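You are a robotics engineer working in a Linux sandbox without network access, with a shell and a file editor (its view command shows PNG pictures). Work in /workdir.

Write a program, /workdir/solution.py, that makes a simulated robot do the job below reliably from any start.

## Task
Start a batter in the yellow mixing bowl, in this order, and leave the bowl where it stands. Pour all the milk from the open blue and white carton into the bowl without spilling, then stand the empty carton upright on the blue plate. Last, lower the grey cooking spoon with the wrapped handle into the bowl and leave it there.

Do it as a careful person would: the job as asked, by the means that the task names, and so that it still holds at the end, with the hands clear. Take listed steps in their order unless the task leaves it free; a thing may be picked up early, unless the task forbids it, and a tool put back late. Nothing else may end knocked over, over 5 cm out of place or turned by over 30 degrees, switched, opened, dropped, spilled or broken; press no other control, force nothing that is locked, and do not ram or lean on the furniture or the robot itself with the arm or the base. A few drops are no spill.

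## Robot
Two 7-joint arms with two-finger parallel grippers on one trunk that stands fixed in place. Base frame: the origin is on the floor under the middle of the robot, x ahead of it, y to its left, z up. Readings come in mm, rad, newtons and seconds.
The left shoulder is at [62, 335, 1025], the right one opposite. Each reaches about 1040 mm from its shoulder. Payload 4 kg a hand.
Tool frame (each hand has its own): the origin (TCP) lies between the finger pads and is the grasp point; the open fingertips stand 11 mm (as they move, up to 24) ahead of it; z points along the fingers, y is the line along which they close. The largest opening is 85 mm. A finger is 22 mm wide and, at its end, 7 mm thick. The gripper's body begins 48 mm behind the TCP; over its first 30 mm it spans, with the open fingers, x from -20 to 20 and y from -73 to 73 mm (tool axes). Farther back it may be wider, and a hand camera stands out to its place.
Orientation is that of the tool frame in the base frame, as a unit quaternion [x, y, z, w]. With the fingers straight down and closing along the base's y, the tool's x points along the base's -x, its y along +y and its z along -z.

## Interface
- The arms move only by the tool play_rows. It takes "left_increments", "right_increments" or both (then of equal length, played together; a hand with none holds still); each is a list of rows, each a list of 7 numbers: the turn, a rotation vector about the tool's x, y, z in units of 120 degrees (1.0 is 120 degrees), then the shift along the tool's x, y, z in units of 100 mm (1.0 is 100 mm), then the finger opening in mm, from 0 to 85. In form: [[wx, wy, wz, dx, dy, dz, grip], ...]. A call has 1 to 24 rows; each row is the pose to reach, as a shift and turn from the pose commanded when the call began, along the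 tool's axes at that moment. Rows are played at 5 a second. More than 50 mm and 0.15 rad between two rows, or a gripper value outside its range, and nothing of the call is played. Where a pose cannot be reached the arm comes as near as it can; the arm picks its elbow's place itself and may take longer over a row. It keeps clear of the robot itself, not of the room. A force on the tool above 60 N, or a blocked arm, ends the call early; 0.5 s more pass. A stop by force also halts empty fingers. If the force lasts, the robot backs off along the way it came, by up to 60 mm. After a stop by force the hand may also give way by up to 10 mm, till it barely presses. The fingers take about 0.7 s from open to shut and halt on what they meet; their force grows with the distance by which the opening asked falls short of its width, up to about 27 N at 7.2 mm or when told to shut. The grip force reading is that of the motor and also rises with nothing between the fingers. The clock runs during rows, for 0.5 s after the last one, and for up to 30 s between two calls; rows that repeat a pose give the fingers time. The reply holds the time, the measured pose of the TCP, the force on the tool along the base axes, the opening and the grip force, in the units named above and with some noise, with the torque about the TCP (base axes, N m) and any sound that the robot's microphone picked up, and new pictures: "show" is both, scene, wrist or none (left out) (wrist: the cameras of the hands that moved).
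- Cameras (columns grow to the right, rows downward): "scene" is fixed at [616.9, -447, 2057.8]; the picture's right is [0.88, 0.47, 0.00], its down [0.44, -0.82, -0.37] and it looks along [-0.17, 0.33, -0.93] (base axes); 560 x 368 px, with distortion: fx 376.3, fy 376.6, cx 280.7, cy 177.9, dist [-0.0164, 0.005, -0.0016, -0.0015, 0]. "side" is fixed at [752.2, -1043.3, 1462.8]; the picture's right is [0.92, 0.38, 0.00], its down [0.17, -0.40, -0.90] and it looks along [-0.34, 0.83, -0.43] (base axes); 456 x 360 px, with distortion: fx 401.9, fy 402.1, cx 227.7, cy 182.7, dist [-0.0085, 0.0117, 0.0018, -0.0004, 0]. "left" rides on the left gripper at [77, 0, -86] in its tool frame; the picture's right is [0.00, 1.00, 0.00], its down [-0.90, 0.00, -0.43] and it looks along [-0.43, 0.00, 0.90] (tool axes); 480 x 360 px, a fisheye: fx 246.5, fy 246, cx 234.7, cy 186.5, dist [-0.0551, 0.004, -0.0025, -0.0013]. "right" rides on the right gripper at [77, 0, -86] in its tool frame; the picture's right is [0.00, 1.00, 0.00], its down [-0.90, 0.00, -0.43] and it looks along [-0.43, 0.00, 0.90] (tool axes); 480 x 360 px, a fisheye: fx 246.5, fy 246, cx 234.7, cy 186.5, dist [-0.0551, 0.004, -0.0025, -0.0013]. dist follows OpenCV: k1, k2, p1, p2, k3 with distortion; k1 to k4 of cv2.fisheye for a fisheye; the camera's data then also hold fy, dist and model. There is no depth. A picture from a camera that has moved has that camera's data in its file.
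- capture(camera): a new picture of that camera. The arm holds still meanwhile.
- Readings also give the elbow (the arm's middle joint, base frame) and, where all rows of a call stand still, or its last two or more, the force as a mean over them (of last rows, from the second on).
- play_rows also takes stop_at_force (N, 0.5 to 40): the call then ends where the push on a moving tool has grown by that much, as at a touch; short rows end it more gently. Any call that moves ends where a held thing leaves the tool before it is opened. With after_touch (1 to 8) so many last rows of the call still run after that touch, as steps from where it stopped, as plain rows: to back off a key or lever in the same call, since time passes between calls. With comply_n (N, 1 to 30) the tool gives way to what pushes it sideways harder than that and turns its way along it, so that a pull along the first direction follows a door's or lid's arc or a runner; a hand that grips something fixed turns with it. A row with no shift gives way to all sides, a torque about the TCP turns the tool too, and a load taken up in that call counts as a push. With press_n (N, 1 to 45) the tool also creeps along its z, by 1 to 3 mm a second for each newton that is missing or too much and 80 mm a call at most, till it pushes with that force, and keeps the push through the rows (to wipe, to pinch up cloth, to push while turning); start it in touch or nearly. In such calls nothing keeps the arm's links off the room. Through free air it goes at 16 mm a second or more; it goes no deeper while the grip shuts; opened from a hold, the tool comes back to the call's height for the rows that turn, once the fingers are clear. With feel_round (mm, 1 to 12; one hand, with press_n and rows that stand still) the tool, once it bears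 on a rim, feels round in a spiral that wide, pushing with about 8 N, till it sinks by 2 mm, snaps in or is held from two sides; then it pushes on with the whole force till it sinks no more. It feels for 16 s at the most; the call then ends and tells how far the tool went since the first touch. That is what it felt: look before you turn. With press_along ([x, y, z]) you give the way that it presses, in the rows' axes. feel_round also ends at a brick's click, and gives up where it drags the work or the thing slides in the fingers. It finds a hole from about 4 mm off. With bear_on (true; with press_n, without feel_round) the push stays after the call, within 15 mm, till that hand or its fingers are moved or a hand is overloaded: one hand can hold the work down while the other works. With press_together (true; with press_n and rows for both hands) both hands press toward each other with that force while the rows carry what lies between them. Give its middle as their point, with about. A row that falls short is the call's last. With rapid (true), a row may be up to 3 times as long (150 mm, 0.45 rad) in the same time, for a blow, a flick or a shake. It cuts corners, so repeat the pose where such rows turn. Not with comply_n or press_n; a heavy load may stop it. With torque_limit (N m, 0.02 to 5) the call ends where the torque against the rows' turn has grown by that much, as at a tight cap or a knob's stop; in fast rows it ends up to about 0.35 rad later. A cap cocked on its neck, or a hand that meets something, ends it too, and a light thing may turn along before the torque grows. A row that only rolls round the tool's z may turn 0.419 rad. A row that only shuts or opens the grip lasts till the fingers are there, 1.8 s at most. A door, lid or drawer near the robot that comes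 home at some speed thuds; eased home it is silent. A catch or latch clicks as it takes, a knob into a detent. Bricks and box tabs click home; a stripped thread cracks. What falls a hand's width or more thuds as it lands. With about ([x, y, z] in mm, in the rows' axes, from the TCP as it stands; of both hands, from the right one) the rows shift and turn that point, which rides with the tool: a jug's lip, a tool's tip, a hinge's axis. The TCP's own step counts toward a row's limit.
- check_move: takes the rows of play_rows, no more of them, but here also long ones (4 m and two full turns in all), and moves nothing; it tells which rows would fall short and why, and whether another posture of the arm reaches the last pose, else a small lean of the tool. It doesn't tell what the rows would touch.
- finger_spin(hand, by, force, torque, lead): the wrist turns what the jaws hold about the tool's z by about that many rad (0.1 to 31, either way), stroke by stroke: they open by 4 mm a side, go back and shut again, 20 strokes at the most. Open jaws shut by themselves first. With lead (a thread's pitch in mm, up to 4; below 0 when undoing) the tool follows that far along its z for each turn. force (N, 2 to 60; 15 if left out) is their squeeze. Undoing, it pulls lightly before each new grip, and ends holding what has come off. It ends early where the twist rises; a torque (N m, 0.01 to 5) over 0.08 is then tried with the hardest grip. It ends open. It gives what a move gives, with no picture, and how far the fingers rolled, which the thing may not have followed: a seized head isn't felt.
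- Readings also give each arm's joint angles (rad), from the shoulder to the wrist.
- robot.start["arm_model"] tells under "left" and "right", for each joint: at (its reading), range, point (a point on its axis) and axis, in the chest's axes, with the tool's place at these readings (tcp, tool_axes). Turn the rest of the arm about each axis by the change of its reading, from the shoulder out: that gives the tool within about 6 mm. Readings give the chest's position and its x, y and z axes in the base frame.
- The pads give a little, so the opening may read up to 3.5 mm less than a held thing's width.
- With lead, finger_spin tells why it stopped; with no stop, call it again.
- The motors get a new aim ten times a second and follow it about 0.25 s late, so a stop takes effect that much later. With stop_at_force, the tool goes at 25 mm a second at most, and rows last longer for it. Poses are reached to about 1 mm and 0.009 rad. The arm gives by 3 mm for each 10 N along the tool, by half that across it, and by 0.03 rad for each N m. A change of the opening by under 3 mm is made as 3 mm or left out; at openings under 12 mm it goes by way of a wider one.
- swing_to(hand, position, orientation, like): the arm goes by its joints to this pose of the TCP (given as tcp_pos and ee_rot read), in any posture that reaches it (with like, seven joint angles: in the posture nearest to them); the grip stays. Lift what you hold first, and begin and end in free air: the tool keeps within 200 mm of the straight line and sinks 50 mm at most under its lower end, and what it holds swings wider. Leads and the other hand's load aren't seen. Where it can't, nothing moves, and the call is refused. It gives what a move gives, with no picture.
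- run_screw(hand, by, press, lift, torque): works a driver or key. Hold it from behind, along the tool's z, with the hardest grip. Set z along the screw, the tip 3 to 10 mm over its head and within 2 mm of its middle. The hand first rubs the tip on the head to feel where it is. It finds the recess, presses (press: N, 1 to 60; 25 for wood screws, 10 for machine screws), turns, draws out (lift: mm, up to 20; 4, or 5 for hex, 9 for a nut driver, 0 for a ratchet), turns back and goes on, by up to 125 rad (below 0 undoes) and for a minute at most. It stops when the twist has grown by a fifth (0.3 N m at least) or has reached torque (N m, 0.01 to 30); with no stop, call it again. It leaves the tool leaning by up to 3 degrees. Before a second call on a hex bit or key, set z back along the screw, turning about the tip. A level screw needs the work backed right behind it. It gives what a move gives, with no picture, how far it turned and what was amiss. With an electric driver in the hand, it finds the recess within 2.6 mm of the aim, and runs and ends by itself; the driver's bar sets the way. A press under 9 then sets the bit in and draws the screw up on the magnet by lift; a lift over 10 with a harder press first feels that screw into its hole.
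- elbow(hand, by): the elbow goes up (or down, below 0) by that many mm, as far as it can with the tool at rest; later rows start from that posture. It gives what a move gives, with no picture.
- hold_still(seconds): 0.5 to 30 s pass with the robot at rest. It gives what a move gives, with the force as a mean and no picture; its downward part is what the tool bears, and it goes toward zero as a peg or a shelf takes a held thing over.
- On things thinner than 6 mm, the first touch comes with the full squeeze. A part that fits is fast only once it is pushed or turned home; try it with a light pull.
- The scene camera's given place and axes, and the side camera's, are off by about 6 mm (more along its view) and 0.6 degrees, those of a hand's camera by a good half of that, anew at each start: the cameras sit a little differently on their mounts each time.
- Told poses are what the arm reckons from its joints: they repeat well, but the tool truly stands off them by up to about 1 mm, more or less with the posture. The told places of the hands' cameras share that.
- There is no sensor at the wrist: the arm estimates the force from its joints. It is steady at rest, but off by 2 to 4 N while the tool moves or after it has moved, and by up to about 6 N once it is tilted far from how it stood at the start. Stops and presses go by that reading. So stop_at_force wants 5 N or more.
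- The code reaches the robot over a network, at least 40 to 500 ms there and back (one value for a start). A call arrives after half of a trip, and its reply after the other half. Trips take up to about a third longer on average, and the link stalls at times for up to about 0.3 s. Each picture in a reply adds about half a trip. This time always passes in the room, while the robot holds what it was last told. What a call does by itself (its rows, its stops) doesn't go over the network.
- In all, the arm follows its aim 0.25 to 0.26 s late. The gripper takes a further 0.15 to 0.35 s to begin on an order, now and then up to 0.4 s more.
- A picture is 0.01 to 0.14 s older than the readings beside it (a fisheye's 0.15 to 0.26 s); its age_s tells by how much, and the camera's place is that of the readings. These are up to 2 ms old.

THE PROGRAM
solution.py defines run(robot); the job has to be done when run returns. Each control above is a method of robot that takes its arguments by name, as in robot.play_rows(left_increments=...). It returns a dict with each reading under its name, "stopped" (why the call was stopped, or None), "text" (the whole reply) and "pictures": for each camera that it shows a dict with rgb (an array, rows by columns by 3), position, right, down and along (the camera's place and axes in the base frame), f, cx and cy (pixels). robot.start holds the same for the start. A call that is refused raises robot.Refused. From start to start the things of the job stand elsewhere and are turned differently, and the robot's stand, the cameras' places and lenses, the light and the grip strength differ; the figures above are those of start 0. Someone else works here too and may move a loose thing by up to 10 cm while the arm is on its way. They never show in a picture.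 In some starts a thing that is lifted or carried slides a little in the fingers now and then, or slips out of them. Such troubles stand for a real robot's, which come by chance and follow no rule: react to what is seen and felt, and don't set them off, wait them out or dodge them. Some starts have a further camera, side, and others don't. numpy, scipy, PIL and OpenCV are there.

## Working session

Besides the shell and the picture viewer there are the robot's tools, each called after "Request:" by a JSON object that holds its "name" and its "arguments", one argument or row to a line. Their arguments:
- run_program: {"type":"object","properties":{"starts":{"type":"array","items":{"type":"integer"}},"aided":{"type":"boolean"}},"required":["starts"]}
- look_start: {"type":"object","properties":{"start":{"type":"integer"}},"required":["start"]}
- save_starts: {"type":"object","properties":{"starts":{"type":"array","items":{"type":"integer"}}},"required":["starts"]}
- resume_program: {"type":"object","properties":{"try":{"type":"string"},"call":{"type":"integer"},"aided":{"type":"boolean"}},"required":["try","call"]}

Start 0 reads:
time: 0.0
left_tcp_pos: [362.5, 100.2, 1233.8]
left_ee_rot: [0.0, 1.0, 0.0, 0.0]
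left_ft_force: [0.0, 0.0, 0.0]
left_ft_torque: [0.0, 0.0, 0.0]
left_grip_width: 85.3
left_grasp_force: 0.0
left_joint angles: [0.393, 0.222, -0.37, 1.014, 0.086, 1.918, 2.417]
left_elbow: [146.0, 301.1, 1436.0]
right_tcp_pos: [266.8, -608.6, 1211.7]
right_ee_rot: [-0.001, 1.0, 0.001, 0.0]
right_ft_force: [0.0, 0.0, 0.0]
right_ft_torque: [0.0, 0.0, 0.0]
right_grip_width: 85.3
right_grasp_force: 0.1
right_joint angles: [-0.552, 0.098, 0.45, 1.232, -0.044, 1.822, -2.15]
right_elbow: [94.0, -358.1, 1443.0]
chest position: [0.0, 0.1, 1024.7]
chest axes: [[1.0, 0.0004, 0.0], [-0.0004, 1.0, 0.0], [0.0, 0.0, 1.0]]
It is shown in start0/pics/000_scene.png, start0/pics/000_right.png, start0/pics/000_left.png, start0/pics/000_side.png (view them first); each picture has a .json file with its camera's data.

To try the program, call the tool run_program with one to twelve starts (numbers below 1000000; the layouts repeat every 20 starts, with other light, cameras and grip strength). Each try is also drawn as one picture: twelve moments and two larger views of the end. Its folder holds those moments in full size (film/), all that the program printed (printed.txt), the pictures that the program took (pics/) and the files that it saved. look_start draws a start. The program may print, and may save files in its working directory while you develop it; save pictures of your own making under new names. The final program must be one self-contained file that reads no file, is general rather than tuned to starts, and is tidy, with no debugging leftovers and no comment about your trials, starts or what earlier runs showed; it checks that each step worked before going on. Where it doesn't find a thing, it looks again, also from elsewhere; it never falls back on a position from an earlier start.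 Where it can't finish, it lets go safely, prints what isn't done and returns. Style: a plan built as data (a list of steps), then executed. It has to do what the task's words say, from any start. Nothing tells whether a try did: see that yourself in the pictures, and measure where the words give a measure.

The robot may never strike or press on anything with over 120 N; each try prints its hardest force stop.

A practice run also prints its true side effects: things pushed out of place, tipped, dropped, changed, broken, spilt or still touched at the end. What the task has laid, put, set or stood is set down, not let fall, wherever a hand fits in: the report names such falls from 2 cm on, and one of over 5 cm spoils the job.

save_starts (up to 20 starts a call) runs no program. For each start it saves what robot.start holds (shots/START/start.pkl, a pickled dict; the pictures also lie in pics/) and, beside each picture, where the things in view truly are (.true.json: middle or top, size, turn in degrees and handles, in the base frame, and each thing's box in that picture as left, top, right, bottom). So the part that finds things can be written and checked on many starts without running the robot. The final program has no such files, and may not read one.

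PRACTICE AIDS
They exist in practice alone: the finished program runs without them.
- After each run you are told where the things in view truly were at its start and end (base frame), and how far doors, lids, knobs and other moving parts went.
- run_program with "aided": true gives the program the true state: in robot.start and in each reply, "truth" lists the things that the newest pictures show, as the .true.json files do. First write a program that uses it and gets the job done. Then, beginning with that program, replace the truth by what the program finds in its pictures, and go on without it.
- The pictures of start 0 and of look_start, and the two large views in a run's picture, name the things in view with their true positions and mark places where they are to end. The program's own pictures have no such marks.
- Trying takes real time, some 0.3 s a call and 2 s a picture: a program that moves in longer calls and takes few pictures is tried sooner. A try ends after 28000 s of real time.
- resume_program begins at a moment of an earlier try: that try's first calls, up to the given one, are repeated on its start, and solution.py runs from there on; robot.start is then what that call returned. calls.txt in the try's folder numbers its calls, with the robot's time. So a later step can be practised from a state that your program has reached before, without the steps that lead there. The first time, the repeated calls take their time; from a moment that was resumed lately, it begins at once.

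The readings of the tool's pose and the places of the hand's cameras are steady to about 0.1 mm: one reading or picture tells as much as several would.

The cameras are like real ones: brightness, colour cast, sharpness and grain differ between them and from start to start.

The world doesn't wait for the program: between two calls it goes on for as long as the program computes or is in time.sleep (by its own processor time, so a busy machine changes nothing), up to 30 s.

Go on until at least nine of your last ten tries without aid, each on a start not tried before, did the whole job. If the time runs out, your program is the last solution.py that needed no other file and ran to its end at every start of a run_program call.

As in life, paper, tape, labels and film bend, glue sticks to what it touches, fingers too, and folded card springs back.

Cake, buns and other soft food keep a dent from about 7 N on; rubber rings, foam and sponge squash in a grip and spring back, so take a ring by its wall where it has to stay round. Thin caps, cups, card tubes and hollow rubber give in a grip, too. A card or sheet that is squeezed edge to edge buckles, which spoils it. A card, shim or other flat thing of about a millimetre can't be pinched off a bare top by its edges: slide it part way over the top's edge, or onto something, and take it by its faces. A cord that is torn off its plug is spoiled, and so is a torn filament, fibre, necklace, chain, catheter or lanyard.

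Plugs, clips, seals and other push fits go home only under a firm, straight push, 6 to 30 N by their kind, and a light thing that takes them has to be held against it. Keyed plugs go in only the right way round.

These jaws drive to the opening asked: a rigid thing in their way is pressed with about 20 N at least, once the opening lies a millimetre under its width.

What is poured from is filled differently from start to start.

```bash
cd /workdir; ls -laR . | head -50; cat start0/pics/*.json; nproc; free -g; python3 -c "import cv2, numpy, scipy; print(cv2.__version__, numpy.__version__, scipy.__version__)"; pip list 2>/dev/null
```

```text
.:
total 16
drwxr-xr-x  4 agent agent 4096 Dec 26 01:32 .
drwxr-xr-x 22 root  root  4096 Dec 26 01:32 ..
drwxr-xr-x  2 agent agent 4096 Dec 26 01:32 pics
drwxr-xr-x  3 agent agent 4096 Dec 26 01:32 start0

./pics:
total 8
drwxr-xr-x 2 agent agent 4096 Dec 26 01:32 .
drwxr-xr-x 4 agent agent 4096 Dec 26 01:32 ..

./start0:
total 12
drwxr-xr-x 3 agent agent 4096 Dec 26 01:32 .
drwxr-xr-x 4 agent agent 4096 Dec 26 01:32 ..
drwxr-xr-x 2 agent agent 4096 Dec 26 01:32 pics

./start0/pics:
total 992
drwxr-xr-x 2 agent agent   4096 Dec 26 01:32 .
drwxr-xr-x 3 agent agent   4096 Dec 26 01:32 ..
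-rw-r--r-- 1 agent agent    267 Jan  1  1970 000_left.json
-rw-r--r-- 1 agent agent 231590 Jan  1  1970 000_left.png
-rw-r--r-- 1 agent agent    270 Jan  1  1970 000_right.json
-rw-r--r-- 1 agent agent 228737 Jan  1  1970 000_right.png
-rw-r--r-- 1 agent agent    272 Jan  1  1970 000_scene.json
-rw-r--r-- 1 agent agent 304888 Jan  1  1970 000_scene.png
-rw-r--r-- 1 agent agent    274 Jan  1  1970 000_side.json
-rw-r--r-- 1 agent agent 218122 Jan  1  1970 000_side.png
{"position": [286.7, 100.7, 1318.3], "right": [-0.001, 1.0, -0.0007], "down": [0.9024, 0.0012, 0.431], "along": [0.431, -0.0002, -0.9024], "f": 246.5, "cx": 234.7, "cy": 186.5, "fy": 246.0, "dist": [-0.0551, 0.004, -0.0025, -0.0013], "model": "fisheye", "age_s": 0.2}{"position": [189.4, -608.3, 1297.9], "right": [-0.0012, 1.0, 0.0002], "down": [0.9023, 0.001, 0.4311], "along": [0.4311, 0.0007, -0.9023], "f": 246.5, "cx": 234.7, "cy": 186.5, "fy": 246.0, "dist": [-0.0551, 0.004, -0.0025, -0.0013], "model": "fisheye", "age_s": 0.206}{"position": [616.9, -447.0, 2057.8], "right": [0.8832, 0.469, 0.0], "down": [0.4355, -0.8202, -0.371], "along": [-0.174, 0.3277, -0.9286], "f": 376.3, "cx": 280.7, "cy": 177.9, "fy": 376.6, "dist": [-0.0164, 0.005, -0.0016, -0.0015, 0], "model": "radial", "age_s": 0.054}{"position": [752.2, -1043.3, 1462.8], "right": [0.9242, 0.382, 0.0], "down": [0.1654, -0.4002, -0.9014], "along": [-0.3443, 0.8331, -0.433], "f": 401.9, "cx": 227.7, "cy": 182.7, "fy": 402.1, "dist": [-0.0085, 0.0117, 0.0018, -0.0004, 0], "model": "radial", "age_s": 0.083}2
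               total        used        free      shared  buff/cache   available
Mem:               3           0           3           0           0           3
Swap:              0           0           0
4.12.0 2.3.5 1.16.1
```

View /workdir/start0/pics/000_scene.png

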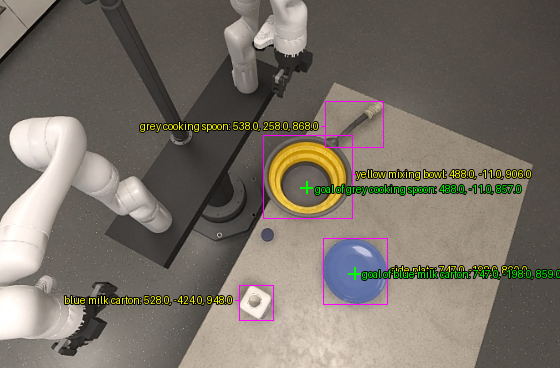

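View /workdir/start0/pics/000_side.png

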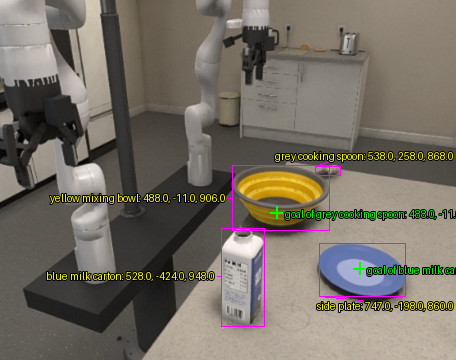

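View /workdir/start0/pics/000_left.png

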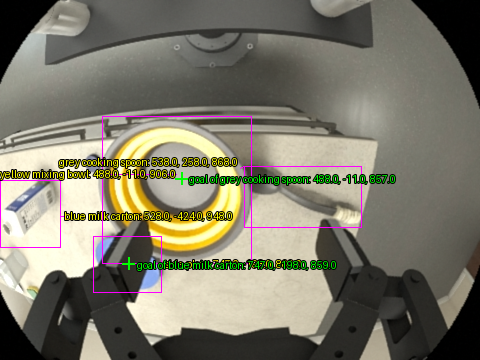

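View /workdir/start0/pics/000_right.png

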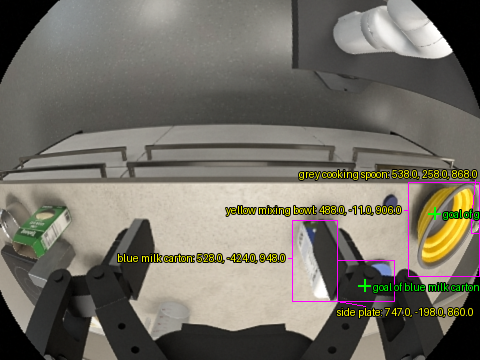

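Request:
{"name": "save_starts", "arguments": {
  "starts": [0,1,2,3,4,5,6,7,8,9,10,11,12,13,14,15,16,17,18,19]
}}

```text
shots/0: start.pkl, pics/000_scene.true.json, pics/000_right.true.json, pics/000_left.true.json, pics/000_side.true.json
shots/1: start.pkl, pics/000_scene.true.json, pics/000_right.true.json, pics/000_left.true.json, pics/000_side.true.json
shots/2: start.pkl, pics/000_scene.true.json, pics/000_right.true.json, pics/000_left.true.json, pics/000_side.true.json
shots/3: start.pkl, pics/000_scene.true.json, pics/000_right.true.json, pics/000_left.true.json, pics/000_side.true.json
shots/4: start.pkl, pics/000_scene.true.json, pics/000_right.true.json, pics/000_left.true.json, pics/000_side.true.json
shots/5: start.pkl, pics/000_scene.true.json, pics/000_right.true.json, pics/000_left.true.json, pics/000_side.true.json
shots/6: start.pkl, pics/000_scene.true.json, pics/000_right.true.json, pics/000_left.true.json, pics/000_side.true.json
shots/7: start.pkl, pics/000_scene.true.json, pics/000_right.true.json, pics/000_left.true.json, pics/000_side.true.json
shots/8: start.pkl, pics/000_scene.true.json, pics/000_right.true.json, pics/000_left.true.json, pics/000_side.true.json
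shots/9: start.pkl, pics/000_scene.true.json, pics/000_right.true.json, pics/000_left.true.json, pics/000_side.true.json
shots/10: start.pkl, pics/000_scene.true.json, pics/000_right.true.json, pics/000_left.true.json, pics/000_side.true.json
shots/11: start.pkl, pics/000_scene.true.json, pics/000_right.true.json, pics/000_left.true.json, pics/000_side.true.json
shots/12: start.pkl, pics/000_scene.true.json, pics/000_right.true.json, pics/000_left.true.json, pics/000_side.true.json
shots/13: start.pkl, pics/000_scene.true.json, pics/000_right.true.json, pics/000_left.true.json, pics/000_side.true.json
shots/14: start.pkl, pics/000_scene.true.json, pics/000_right.true.json, pics/000_left.true.json, pics/000_side.true.json
shots/15: start.pkl, pics/000_scene.true.json, pics/000_right.true.json, pics/000_left.true.json, pics/000_side.true.json
shots/16: start.pkl, pics/000_scene.true.json, pics/000_right.true.json, pics/000_left.true.json, pics/000_side.true.json
shots/17: start.pkl, pics/000_scene.true.json, pics/000_right.true.json, pics/000_left.true.json, pics/000_side.true.json
shots/18: start.pkl, pics/000_scene.true.json, pics/000_right.true.json, pics/000_left.true.json, pics/000_side.true.json
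shots/19: start.pkl, pics/000_scene.true.json, pics/000_right.true.json, pics/000_left.true.json, pics/000_side.true.json
```

```bash
cd /workdir; ls shots/0 shots/0/pics; cat shots/0/pics/*.true.json; python3 -c "
import pickle
d=pickle.load(open('shots/0/start.pkl','rb'))
for k,v in d.items():
    if k=='pictures':
        for c,p in v.items(): print(c,{a:(b if a!='rgb' else b.shape) for a,b in p.items()})
    else: print(k,repr(v))
"
```

```text
shots/0:
pics
start.pkl

shots/0/pics:
000_left.json
000_left.png
000_left.true.json
000_right.json
000_right.png
000_right.true.json
000_scene.json
000_scene.png
000_scene.true.json
000_side.json
000_side.png
000_side.true.json
{"time_s": 0.0, "things": [{"name": "blue milk carton", "centre": [528.0, -424.0, 948.0], "size": [74.0, 74.0, 197.0], "yaw": -93.0, "tilt": 0, "foot_top_z": [850.0, 1047.0], "box": [0, 180, 60, 247]}, {"name": "yellow mixing bowl", "centre": [488.0, -11.0, 906.0], "size": [281.0, 281.0, 113.0], "yaw": 90.0, "tilt": 0, "foot_top_z": [850.0, 963.0], "box": [102, 116, 251, 263]}, {"name": "side plate", "centre": [747.0, -198.0, 860.0], "size": [200.0, 197.0, 20.0], "yaw": -2.0, "tilt": 0, "foot_top_z": [850.0, 870.0], "box": [93, 236, 161, 292]}, {"name": "grey cooking spoon", "centre": [538.0, 258.0, 868.0], "size": [324.0, 61.0, 39.0], "yaw": -112.0, "tilt": 8, "foot_top_z": [842.0, 894.0], "box": [244, 166, 361, 227]}]}{"time_s": 0.0, "things": [{"name": "blue milk carton", "centre": [528.0, -424.0, 948.0], "size": [74.0, 74.0, 197.0], "yaw": -93.0, "tilt": 0, "foot_top_z": [850.0, 1047.0], "box": [292, 220, 337, 301]}, {"name": "yellow mixing bowl", "centre": [488.0, -11.0, 906.0], "size": [281.0, 281.0, 113.0], "yaw": 90.0, "tilt": 0, "foot_top_z": [850.0, 963.0], "box": [408, 182, 479, 276]}, {"name":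 "side plate", "centre": [747.0, -198.0, 860.0], "size": [200.0, 197.0, 20.0], "yaw": -2.0, "tilt": 0, "foot_top_z": [850.0, 870.0], "box": [337, 260, 394, 301]}, {"name": "grey cooking spoon", "centre": [538.0, 258.0, 868.0], "size": [324.0, 61.0, 39.0], "yaw": -112.0, "tilt": 8, "foot_top_z": [842.0, 894.0], "box": [471, 220, 479, 233]}]}{"time_s": 0.0, "things": [{"name": "blue milk carton", "centre": [528.0, -424.0, 948.0], "size": [74.0, 74.0, 197.0], "yaw": -93.0, "tilt": 0, "foot_top_z": [850.0, 1047.0], "box": [239, 285, 273, 320]}, {"name": "yellow mixing bowl", "centre": [488.0, -11.0, 906.0], "size": [281.0, 281.0, 113.0], "yaw": 90.0, "tilt": 0, "foot_top_z": [850.0, 963.0], "box": [263, 135, 352, 218]}, {"name": "side plate", "centre": [747.0, -198.0, 860.0], "size": [200.0, 197.0, 20.0], "yaw": -2.0, "tilt": 0, "foot_top_z": [850.0, 870.0], "box": [323, 238, 387, 304]}, {"name": "grey cooking spoon", "centre": [538.0, 258.0, 868.0], "size": [324.0, 61.0, 39.0], "yaw": -112.0, "tilt": 8, "foot_top_z": [842.0, 894.0], "box": [325, 101, 383, 147]}]}{"time_s": 0.0, "things": [{"name": "blue milk carton", "centre": [528.0, -424.0, 948.0], "size": [74.0, 74.0, 197.0], "yaw": -93.0, "tilt": 0, "foot_top_z": [850.0, 1047.0], "box": [221, 228, 264, 326]}, {"name": "yellow mixing bowl", "centre": [488.0, -11.0, 906.0], "size": [281.0, 281.0, 113.0], "yaw": 90.0, "tilt": 0, "foot_top_z": [850.0, 963.0], "box": [232, 165, 329, 230]}, {"name": "side plate", "centre": [747.0, -198.0, 860.0], "size": [200.0, 197.0, 20.0], "yaw": -2.0, "tilt": 0, "foot_top_z": [850.0, 870.0], "box": [319, 243, 405, 296]}, {"name": "grey cooking spoon", "centre": [538.0, 258.0, 868.0], "size": [324.0, 61.0, 39.0], "yaw": -112.0, "tilt": 8, "foot_top_z": [842.0, 894.0], "box": [315, 166, 340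, 175]}]}stopped None
text 'time: 0.0\nleft_tcp_pos: [362.5, 100.2, 1233.8]\nleft_ee_rot: [0.0, 1.0, 0.0, 0.0]\nleft_ft_force: [0.0, 0.0, 0.0]\nleft_ft_torque: [0.0, 0.0, 0.0]\nleft_grip_width: 85.3\nleft_grasp_force: 0.0\nleft_joint angles: [0.393, 0.222, -0.37, 1.014, 0.086, 1.918, 2.417]\nleft_elbow: [146.0, 301.1, 1436.0]\nright_tcp_pos: [266.8, -608.6, 1211.7]\nright_ee_rot: [-0.001, 1.0, 0.001, 0.0]\nright_ft_force: [0.0, 0.0, 0.0]\nright_ft_torque: [0.0, 0.0, 0.0]\nright_grip_width: 85.3\nright_grasp_force: 0.1\nright_joint angles: [-0.552, 0.098, 0.45, 1.232, -0.044, 1.822, -2.15]\nright_elbow: [94.0, -358.1, 1443.0]\nchest position: [0.0, 0.1, 1024.7]\nchest axes: [[1.0, 0.0004, 0.0], [-0.0004, 1.0, 0.0], [0.0, 0.0, 1.0]]'
time 0.0
left_tcp_pos [362.5, 100.2, 1233.8]
left_ee_rot [0.0, 1.0, 0.0, 0.0]
left_ft_force [0.0, 0.0, 0.0]
left_ft_torque [0.0, 0.0, 0.0]
left_grip_width 85.3
left_grasp_force 0.0
left_joint angles [0.393, 0.222, -0.37, 1.014, 0.086, 1.918, 2.417]
left_elbow [146.0, 301.1, 1436.0]
right_tcp_pos [266.8, -608.6, 1211.7]
right_ee_rot [-0.001, 1.0, 0.001, 0.0]
right_ft_force [0.0, 0.0, 0.0]
right_ft_torque [0.0, 0.0, 0.0]
right_grip_width 85.3
right_grasp_force 0.1
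right_joint angles [-0.552, 0.098, 0.45, 1.232, -0.044, 1.822, -2.15]
right_elbow [94.0, -358.1, 1443.0]
chest position [0.0, 0.1, 1024.7]
chest axes [[1.0, 0.0004, 0.0], [-0.0004, 1.0, 0.0], [0.0, 0.0, 1.0]]
scene {'position': array([ 616.9, -447. , 2057.8]), 'right': array([0.8832, 0.469 , 0.    ]), 'down': array([ 0.4355, -0.8202, -0.371 ]), 'along': array([-0.174 ,  0.3277, -0.9286]), 'f': 376.3, 'cx': 280.7, 'cy': 177.9, 'fy': 376.6, 'dist': array([-0.0164,  0.005 , -0.0016, -0.0015,  0.    ]), 'model': 'radial', 'age_s': 0.054, 'rgb': (368, 560, 3)}
right {'position': array([ 189.4, -608.3, 1297.9]), 'right': array([-1.2e-03,  1.0e+00,  2.0e-04]), 'down': array([0.9023, 0.001 , 0.4311]), 'along': array([ 4.311e-01,  7.000e-04, -9.023e-01]), 'f': 246.5, 'cx': 234.7, 'cy': 186.5, 'fy': 246.0, 'dist': array([-0.0551,  0.004 , -0.0025, -0.0013]), 'model': 'fisheye', 'age_s': 0.206, 'rgb': (360, 480, 3)}
left {'position': array([ 286.7,  100.7, 1318.3]), 'right': array([-1.e-03,  1.e+00, -7.e-04]), 'down': array([0.9024, 0.0012, 0.431 ]), 'along': array([ 4.310e-01, -2.000e-04, -9.024e-01]), 'f': 246.5, 'cx': 234.7, 'cy': 186.5, 'fy': 246.0, 'dist': array([-0.0551,  0.004 , -0.0025, -0.0013]), 'model': 'fisheye', 'age_s': 0.2, 'rgb': (360, 480, 3)}
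side {'position': array([  752.2, -1043.3,  1462.8]), 'right': array([0.9242, 0.382 , 0.    ]), 'down': array([ 0.1654, -0.4002, -0.9014]), 'along': array([-0.3443,  0.8331, -0.433 ]), 'f': 401.9, 'cx': 227.7, 'cy': 182.7, 'fy': 402.1, 'dist': array([-0.0085,  0.0117,  0.0018, -0.0004,  0.    ]), 'model': 'radial', 'age_s': 0.083, 'rgb': (360, 456, 3)}
arm_model {'left': {'at': [0.39218, 0.22201, -0.36931, 1.01386, 0.08482, 1.91881, 2.41711], 'range': [[-3.05433, 3.05433], [-2.19911, 2.19911], [-3.05433, 3.05433], [0.03491, 2.53073], [-3.05433, 3.05433], [-2.04204, 2.04204], [-3.05433, 3.05433]], 'point': [[60.0, 330.0, -128.4], [62.1, 335.0, 0.0], [107.3, 323.1, 205.2], [145.8, 300.8, 410.9], [288.2, 166.4, 482.6], [362.6, 100.3, 518.7], [362.6, 100.1, 351.3]], 'axis': [[0.0, 0.0, -1.0], [0.3822, 0.9241, 0.0], [0.2035, -0.0842, 0.9754], [0.6818, 0.7272, -0.0795], [0.7041, -0.6228, 0.3413], [0.6625, 0.7491, 0.0001], [0.0003, -0.0001, -1.0]], 'slides': [False, False, False, False, False, False, False], 'tcp': [362.6, 100.1, 209.2], 'tool_axes': [[-1.0, -0.0002, -0.0003], [-0.0002, 1.0, -0.0001], [0.0003, -0.0001, -1.0]]}, 'right': {'at': [-0.55222, 0.09687, 0.45099, 1.23185, -0.04433, 1.82282, -2.15042], 'range': [[-3.05433, 3.05433], [-2.19911, 2.19911], [-3.05433, 3.05433], [0.03491, 2.53073], [-3.05433, 3.05433], [-2.04204, 2.04204], [-3.05433, 3.05433]], 'point': [[60.0, -330.0, -128.4], [57.2, -334.6, 0.0], [71.2, -350.7, 209.4], [93.9, -357.9, 418.5], [209.9, -523.3, 470.1], [266.3, -609.1, 496.4], [266.5, -608.8, 329.0]], 'axis': [[0.0, 0.0, 1.0], [0.5246, 0.8514, 0.0], [-0.0824, 0.0508, -0.9953], [0.8415, 0.5386, -0.0422], [-0.531, 0.8101, -0.2487], [0.8362, 0.5484, 0.0007], [-0.0002, -0.001, 1.0]], 'slides': [False, False, False, False, False, False, False], 'tcp':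 [266.5, -608.7, 186.9], 'tool_axes': [[-1.0, -0.0007, -0.0002], [-0.0007, 1.0, 0.001], [0.0002, 0.001, -1.0]]}}
```

```bash
cd /workdir; cat > summ.py <<'E'
import pickle,json,glob,os,sys,numpy as np,cv2
ids=sorted(int(x) for x in os.listdir('shots'))
for s in ids:
    d=pickle.load(open(f'shots/{s}/start.pkl','rb'))
    T={}
    for f in glob.glob(f'shots/{s}/pics/*.true.json'):
        for t in json.load(open(f))['things']: T[t['name']]=t
    print(s,list(d['pictures']),'L',d['left_tcp_pos'],'R',d['right_tcp_pos'],'chest',d['chest position'],d['chest axes'][0], 'scene',d['pictures']['scene']['position'], d['pictures']['scene']['rgb'].shape)
    for n in sorted(T): t=T[n]; print('    ',n,t['centre'],t['size'],t['yaw'],t['tilt'],t['foot_top_z'])
E
python3 summ.py
python3 -c "
import cv2,numpy as np
for cam in ['scene','left','right','side']:
  for part in range(4):
    ims=[]
    for s in range(part*6,min(20,part*6+6)):
        im=cv2.imread(f'shots/{s}/pics/000_{cam}.png')
        c=np.zeros((400,600,3),np.uint8)
        if im is not None:
            c[:min(400,im.shape[0]),:min(600,im.shape[1])]=im[:400,:600]
        cv2.putText(c,str(s),(5,25),0,0.8,(0,0,255),2)
        ims.append(c)
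    while len(ims)<6: ims.append(np.zeros((400,600,3),np.uint8))
    cv2.imwrite(f'pics/m_{cam}_{part}.png',np.vstack([np.hstack(ims[:3]),np.hstack(ims[3:])]))
"
```

```text
0 ['scene', 'right', 'left', 'side'] L [362.5, 100.2, 1233.8] R [266.8, -608.6, 1211.7] chest [0.0, 0.1, 1024.7] [1.0, 0.0004, 0.0] scene [ 616.9 -447.  2057.8] (368, 560, 3)
     blue milk carton [528.0, -424.0, 948.0] [74.0, 74.0, 197.0] -93.0 0 [850.0, 1047.0]
     grey cooking spoon [538.0, 258.0, 868.0] [324.0, 61.0, 39.0] -112.0 8 [842.0, 894.0]
     side plate [747.0, -198.0, 860.0] [200.0, 197.0, 20.0] -2.0 0 [850.0, 870.0]
     yellow mixing bowl [488.0, -11.0, 906.0] [281.0, 281.0, 113.0] 90.0 0 [850.0, 963.0]
1 ['scene', 'right', 'left', 'side'] L [358.2, 114.7, 1211.9] R [272.2, -604.8, 1211.6] chest [0.0, -0.0, 1024.7] [1.0, 0.0004, 0.0] scene [ 648.5 -237.3 2153.1] (368, 560, 3)
     blue milk carton [664.0, -371.0, 948.0] [74.0, 74.0, 197.0] 166.0 0 [850.0, 1047.0]
     grey cooking spoon [588.0, 208.0, 868.0] [324.0, 61.0, 39.0] -112.0 8 [842.0, 894.0]
     side plate [923.0, -152.0, 860.0] [200.0, 197.0, 20.0] -112.0 0 [850.0, 870.0]
     yellow mixing bowl [538.0, -61.0, 906.0] [281.0, 281.0, 113.0] 90.0 0 [850.0, 963.0]
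2 ['scene', 'right', 'left', 'side'] L [459.3, 22.9, 1212.2] R [235.9, -630.4, 1212.4] chest [0.1, -0.0, 1024.7] [1.0, 0.0004, 0.0] scene [ 540.8 -471.6 2115.9] (368, 560, 3)
     blue milk carton [590.0, -504.0, 948.0] [74.0, 74.0, 197.0] -120.0 0 [850.0, 1047.0]
     grey cooking spoon [588.0, 208.0, 868.0] [324.0, 61.0, 39.0] -112.0 8 [842.0, 894.0]
     side plate [895.0, -421.0, 860.0] [200.0, 197.0, 20.0] 35.0 0 [850.0, 870.0]
     yellow mixing bowl [538.0, -61.0, 906.0] [281.0, 281.0, 113.0] 90.0 0 [850.0, 963.0]
3 ['scene', 'right', 'left', 'side'] L [344.6, 150.6, 1211.9] R [336.5, -167.7, 1212.1] chest [-0.0, -0.0, 1024.7] [1.0, 0.0004, 0.0] scene [ 690.2 -214.7 2284.8] (368, 560, 3)
     blue milk carton [830.0, -247.0, 948.0] [74.0, 74.0, 197.0] -36.0 0 [850.0, 1047.0]
     carton cap [500.0, -220.0, 857.0] [41.0, 41.0, 15.0] 90.0 0 [850.0, 865.0]
     grey cooking spoon [588.0, 258.0, 868.0] [324.0, 61.0, 39.0] -112.0 8 [842.0, 894.0]
     side plate [847.0, 8.0, 860.0] [200.0, 197.0, 20.0] -39.0 0 [850.0, 870.0]
     yellow mixing bowl [538.0, -11.0, 906.0] [281.0, 281.0, 113.0] 90.0 0 [850.0, 963.0]
4 ['scene', 'right', 'left', 'side'] L [361.5, 102.2, 1211.8] R [268.2, -607.2, 1212.1] chest [0.1, 0.1, 1024.7] [1.0, 0.0, 0.0] scene [ 599.8 -302.1 2151.2] (368, 560, 3)
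     blue milk carton [592.0, -442.0, 948.0] [74.0, 74.0, 197.0] 16.0 0 [850.0, 1047.0]
     grey cooking spoon [638.0, 208.0, 868.0] [324.0, 61.0, 39.0] -112.0 8 [842.0, 894.0]
     side plate [954.0, -80.0, 860.0] [200.0, 197.0, 20.0] 106.0 0 [850.0, 870.0]
     yellow mixing bowl [588.0, -61.0, 906.0] [281.0, 281.0, 113.0] 90.0 0 [850.0, 963.0]
5 ['scene', 'right', 'left', 'side'] L [357.9, 114.5, 1237.8] R [271.4, -606.6, 1212.2] chest [-0.0, -0.1, 1024.7] [1.0, 0.0004, 0.0] scene [ 696.5 -431.8 2112.2] (368, 560, 3)
     blue milk carton [578.0, -424.0, 948.0] [74.0, 74.0, 197.0] -100.0 0 [850.0, 1047.0]
     grey cooking spoon [588.0, 258.0, 868.0] [324.0, 61.0, 39.0] -112.0 8 [842.0, 894.0]
     side plate [886.0, -217.0, 860.0] [200.0, 197.0, 20.0] -164.0 0 [850.0, 870.0]
     yellow mixing bowl [538.0, -11.0, 906.0] [281.0, 281.0, 113.0] 90.0 0 [850.0, 963.0]
6 ['scene', 'right', 'left', 'side'] L [362.7, 102.0, 1211.8] R [319.0, -199.1, 1212.1] chest [0.1, 0.1, 1024.6] [1.0, 0.0, 0.0] scene [ 510.  -443.2 2263.8] (368, 560, 3)
     blue milk carton [446.0, -312.0, 948.0] [74.0, 74.0, 197.0] -98.0 0 [850.0, 1047.0]
     carton cap [450.0, -220.0, 857.0] [41.0, 41.0, 15.0] 90.0 0 [850.0, 865.0]
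     grey cooking spoon [538.0, 258.0, 868.0] [324.0, 61.0, 39.0] -112.0 8 [842.0, 894.0]
     side plate [797.0, -74.0, 860.0] [200.0, 197.0, 20.0] 81.0 0 [850.0, 870.0]
     yellow mixing bowl [488.0, -11.0, 906.0] [281.0, 281.0, 113.0] 90.0 0 [850.0, 963.0]
7 ['scene', 'right', 'left', 'side'] L [358.8, 113.6, 1212.1] R [276.2, -605.5, 1211.9] chest [-0.1, -0.2, 1024.7] [1.0, 0.0, 0.0] scene [ 598.  -431.2 2102.7] (368, 560, 3)
     blue milk carton [574.0, -421.0, 948.0] [74.0, 74.0, 197.0] -12.0 0 [850.0, 1047.0]
     grey cooking spoon [588.0, 308.0, 868.0] [324.0, 61.0, 39.0] -112.0 8 [842.0, 894.0]
     side plate [802.0, -283.0, 860.0] [200.0, 197.0, 20.0] 67.0 0 [850.0, 870.0]
     yellow mixing bowl [538.0, 39.0, 906.0] [281.0, 281.0, 113.0] 90.0 0 [850.0, 963.0]
8 ['scene', 'right', 'left', 'side'] L [340.5, 159.5, 1212.0] R [305.1, -579.7, 1211.7] chest [-0.1, 0.2, 1024.7] [1.0, 0.0, 0.0] scene [ 770.4 -205.2 2145.3] (368, 560, 3)
     blue milk carton [753.0, -359.0, 948.0] [74.0, 74.0, 197.0] -98.0 0 [850.0, 1047.0]
     grey cooking spoon [588.0, 308.0, 868.0] [324.0, 61.0, 39.0] -112.0 8 [842.0, 894.0]
     side plate [874.0, 54.0, 860.0] [200.0, 197.0, 20.0] -149.0 0 [850.0, 870.0]
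     yellow mixing bowl [538.0, 39.0, 906.0] [281.0, 281.0, 113.0] 90.0 0 [850.0, 963.0]
9 ['scene', 'right', 'left', 'side'] L [459.2, 16.2, 1212.0] R [327.2, -323.2, 1211.9] chest [0.1, 0.1, 1024.7] [1.0, 0.0, 0.0] scene [ 506.  -415.9 2003.2] (368, 560, 3)
     blue milk carton [536.0, -489.0, 948.0] [74.0, 74.0, 197.0] 32.0 0 [850.0, 1047.0]
     carton cap [500.0, -270.0, 857.0] [41.0, 41.0, 15.0] 90.0 0 [850.0, 865.0]
     grey cooking spoon [588.0, 208.0, 868.0] [324.0, 61.0, 39.0] -112.0 8 [842.0, 894.0]
     side plate [828.0, -329.0, 860.0] [200.0, 197.0, 20.0] 58.0 0 [850.0, 870.0]
     yellow mixing bowl [538.0, -61.0, 906.0] [281.0, 281.0, 113.0] 90.0 0 [850.0, 963.0]
10 ['scene', 'right', 'left', 'side'] L [456.9, 51.6, 1212.1] R [343.6, -305.3, 1212.3] chest [-0.1, -0.0, 1024.9] [1.0, 0.0004, 0.0] scene [ 521.2 -451.1 2035.3] (368, 560, 3)
     blue milk carton [525.0, -456.0, 948.0] [74.0, 74.0, 197.0] 85.0 0 [850.0, 1047.0]
     carton cap [500.0, -220.0, 857.0] [41.0, 41.0, 15.0] 90.0 0 [850.0, 865.0]
     grey cooking spoon [588.0, 258.0, 868.0] [324.0, 61.0, 39.0] -112.0 8 [842.0, 894.0]
     side plate [734.0, -440.0, 860.0] [200.0, 197.0, 20.0] -91.0 0 [850.0, 870.0]
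     yellow mixing bowl [538.0, -11.0, 906.0] [281.0, 281.0, 113.0] 90.0 0 [850.0, 963.0]
11 ['scene', 'right', 'left', 'side'] L [371.8, 53.9, 1211.5] R [248.5, -622.2, 1212.2] chest [0.1, -0.1, 1024.8] [1.0, 0.0004, 0.0] scene [ 686.9 -484.4 2112.1] (368, 560, 3)
     blue milk carton [531.0, -502.0, 948.0] [74.0, 74.0, 197.0] -114.0 0 [850.0, 1047.0]
     grey cooking spoon [588.0, 258.0, 868.0] [324.0, 61.0, 39.0] -112.0 8 [842.0, 894.0]
     side plate [878.0, -377.0, 860.0] [200.0, 197.0, 20.0] -35.0 0 [850.0, 870.0]
     yellow mixing bowl [538.0, -11.0, 906.0] [281.0, 281.0, 113.0] 90.0 0 [850.0, 963.0]
12 ['scene', 'right', 'left', 'side'] L [338.3, 164.7, 1212.0] R [304.1, -580.7, 1211.9] chest [-0.1, -0.1, 1024.8] [1.0, 0.0, 0.0] scene [ 731.4 -192.3 2182.3] (368, 560, 3)
     blue milk carton [653.0, -302.0, 948.0] [74.0, 74.0, 197.0] -113.0 0 [850.0, 1047.0]
     grey cooking spoon [638.0, 308.0, 868.0] [324.0, 61.0, 39.0] -112.0 8 [842.0, 894.0]
     side plate [953.0, -93.0, 860.0] [200.0, 197.0, 20.0] -54.0 0 [850.0, 870.0]
     yellow mixing bowl [588.0, 39.0, 906.0] [281.0, 281.0, 113.0] 90.0 0 [850.0, 963.0]
13 ['scene', 'right', 'left', 'side'] L [367.5, 80.6, 1212.0] R [267.9, -611.7, 1236.7] chest [0.1, -0.0, 1024.9] [1.0, 0.0, 0.0] scene [ 695.2 -251.  2131.4] (368, 560, 3)
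     blue milk carton [808.0, -428.0, 948.0] [74.0, 74.0, 197.0] 10.0 0 [850.0, 1047.0]
     grey cooking spoon [588.0, 208.0, 868.0] [324.0, 61.0, 39.0] -112.0 8 [842.0, 894.0]
     side plate [826.0, -90.0, 860.0] [200.0, 197.0, 20.0] -152.0 0 [850.0, 870.0]
     yellow mixing bowl [538.0, -61.0, 906.0] [281.0, 281.0, 113.0] 90.0 0 [850.0, 963.0]
14 ['scene', 'right', 'left', 'side'] L [459.6, 26.0, 1212.2] R [250.2, -621.1, 1211.6] chest [-0.2, -0.2, 1024.8] [1.0, 0.0004, 0.0] scene [ 564.5 -400.6 2120.3] (368, 560, 3)
     blue milk carton [646.0, -481.0, 948.0] [74.0, 74.0, 197.0] 39.0 0 [850.0, 1047.0]
     grey cooking spoon [588.0, 208.0, 868.0] [324.0, 61.0, 39.0] -112.0 8 [842.0, 894.0]
     side plate [891.0, -278.0, 860.0] [200.0, 197.0, 20.0] 98.0 0 [850.0, 870.0]
     yellow mixing bowl [538.0, -61.0, 906.0] [281.0, 281.0, 113.0] 90.0 0 [850.0, 963.0]
15 ['scene', 'right', 'left', 'side'] L [366.2, 86.8, 1211.9] R [352.0, -295.7, 1212.0] chest [0.0, 0.2, 1024.7] [1.0, 0.0004, 0.0] scene [ 624.2 -328.7 1929.9] (368, 560, 3)
     blue milk carton [549.0, -392.0, 948.0] [74.0, 74.0, 197.0] 26.0 0 [850.0, 1047.0]
     carton cap [500.0, -270.0, 857.0] [41.0, 41.0, 15.0] 90.0 0 [850.0, 865.0]
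     grey cooking spoon [588.0, 208.0, 868.0] [324.0, 61.0, 39.0] -112.0 8 [842.0, 894.0]
     side plate [813.0, -174.0, 860.0] [200.0, 197.0, 20.0] -175.0 0 [850.0, 870.0]
     yellow mixing bowl [538.0, -61.0, 906.0] [281.0, 281.0, 113.0] 90.0 0 [850.0, 963.0]
16 ['scene', 'right', 'left', 'side'] L [359.2, 111.4, 1212.0] R [280.3, -602.0, 1212.1] chest [-0.1, -0.0, 1024.9] [1.0, 0.0, 0.0] scene [ 724.7 -441.7 2070.9] (368, 560, 3)
     blue milk carton [681.0, -305.0, 948.0] [74.0, 74.0, 197.0] -59.0 0 [850.0, 1047.0]
     grey cooking spoon [538.0, 208.0, 868.0] [324.0, 61.0, 39.0] -112.0 8 [842.0, 894.0]
     side plate [889.0, -64.0, 860.0] [200.0, 197.0, 20.0] -97.0 0 [850.0, 870.0]
     yellow mixing bowl [488.0, -61.0, 906.0] [281.0, 281.0, 113.0] 90.0 0 [850.0, 963.0]
17 ['scene', 'right', 'left', 'side'] L [366.7, 83.6, 1212.1] R [279.6, -603.1, 1212.0] chest [0.0, -0.1, 1024.7] [1.0, 0.0, 0.0] scene [ 654.2 -252.4 2177.9] (368, 560, 3)
     blue milk carton [588.0, -364.0, 948.0] [74.0, 74.0, 197.0] 155.0 0 [850.0, 1047.0]
     grey cooking spoon [588.0, 308.0, 868.0] [324.0, 61.0, 39.0] -112.0 8 [842.0, 894.0]
     side plate [919.0, -367.0, 860.0] [200.0, 197.0, 20.0] 47.0 0 [850.0, 870.0]
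     yellow mixing bowl [538.0, 39.0, 906.0] [281.0, 281.0, 113.0] 90.0 0 [850.0, 963.0]
18 ['scene', 'right', 'left', 'side'] L [359.5, 110.2, 1212.0] R [299.0, -228.4, 1241.4] chest [-0.1, 0.0, 1024.9] [1.0, 0.0004, 0.0] scene [ 635.4 -244.1 2119. ] (368, 560, 3)
     blue milk carton [626.0, -328.0, 948.0] [74.0, 74.0, 197.0] -20.0 0 [850.0, 1047.0]
     carton cap [500.0, -220.0, 857.0] [41.0, 41.0, 15.0] 90.0 0 [850.0, 865.0]
     grey cooking spoon [588.0, 258.0, 868.0] [324.0, 61.0, 39.0] -112.0 8 [842.0, 894.0]
     side plate [932.0, -323.0, 860.0] [200.0, 197.0, 20.0] 124.0 0 [850.0, 870.0]
     yellow mixing bowl [538.0, -11.0, 906.0] [281.0, 281.0, 113.0] 90.0 0 [850.0, 963.0]
19 ['scene', 'right', 'left', 'side'] L [364.7, 92.0, 1211.5] R [269.3, -610.6, 1212.0] chest [0.0, 0.0, 1024.8] [1.0, 0.0, 0.0] scene [ 808.5 -341.9 2148.2] (368, 560, 3)
     blue milk carton [724.0, -447.0, 948.0] [74.0, 74.0, 197.0] 73.0 0 [850.0, 1047.0]
     grey cooking spoon [588.0, 258.0, 868.0] [324.0, 61.0, 39.0] -112.0 8 [842.0, 894.0]
     side plate [946.0, -218.0, 860.0] [200.0, 197.0, 20.0] 11.0 0 [850.0, 870.0]
     yellow mixing bowl [538.0, -11.0, 906.0] [281.0, 281.0, 113.0] 90.0 0 [850.0, 963.0]
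```

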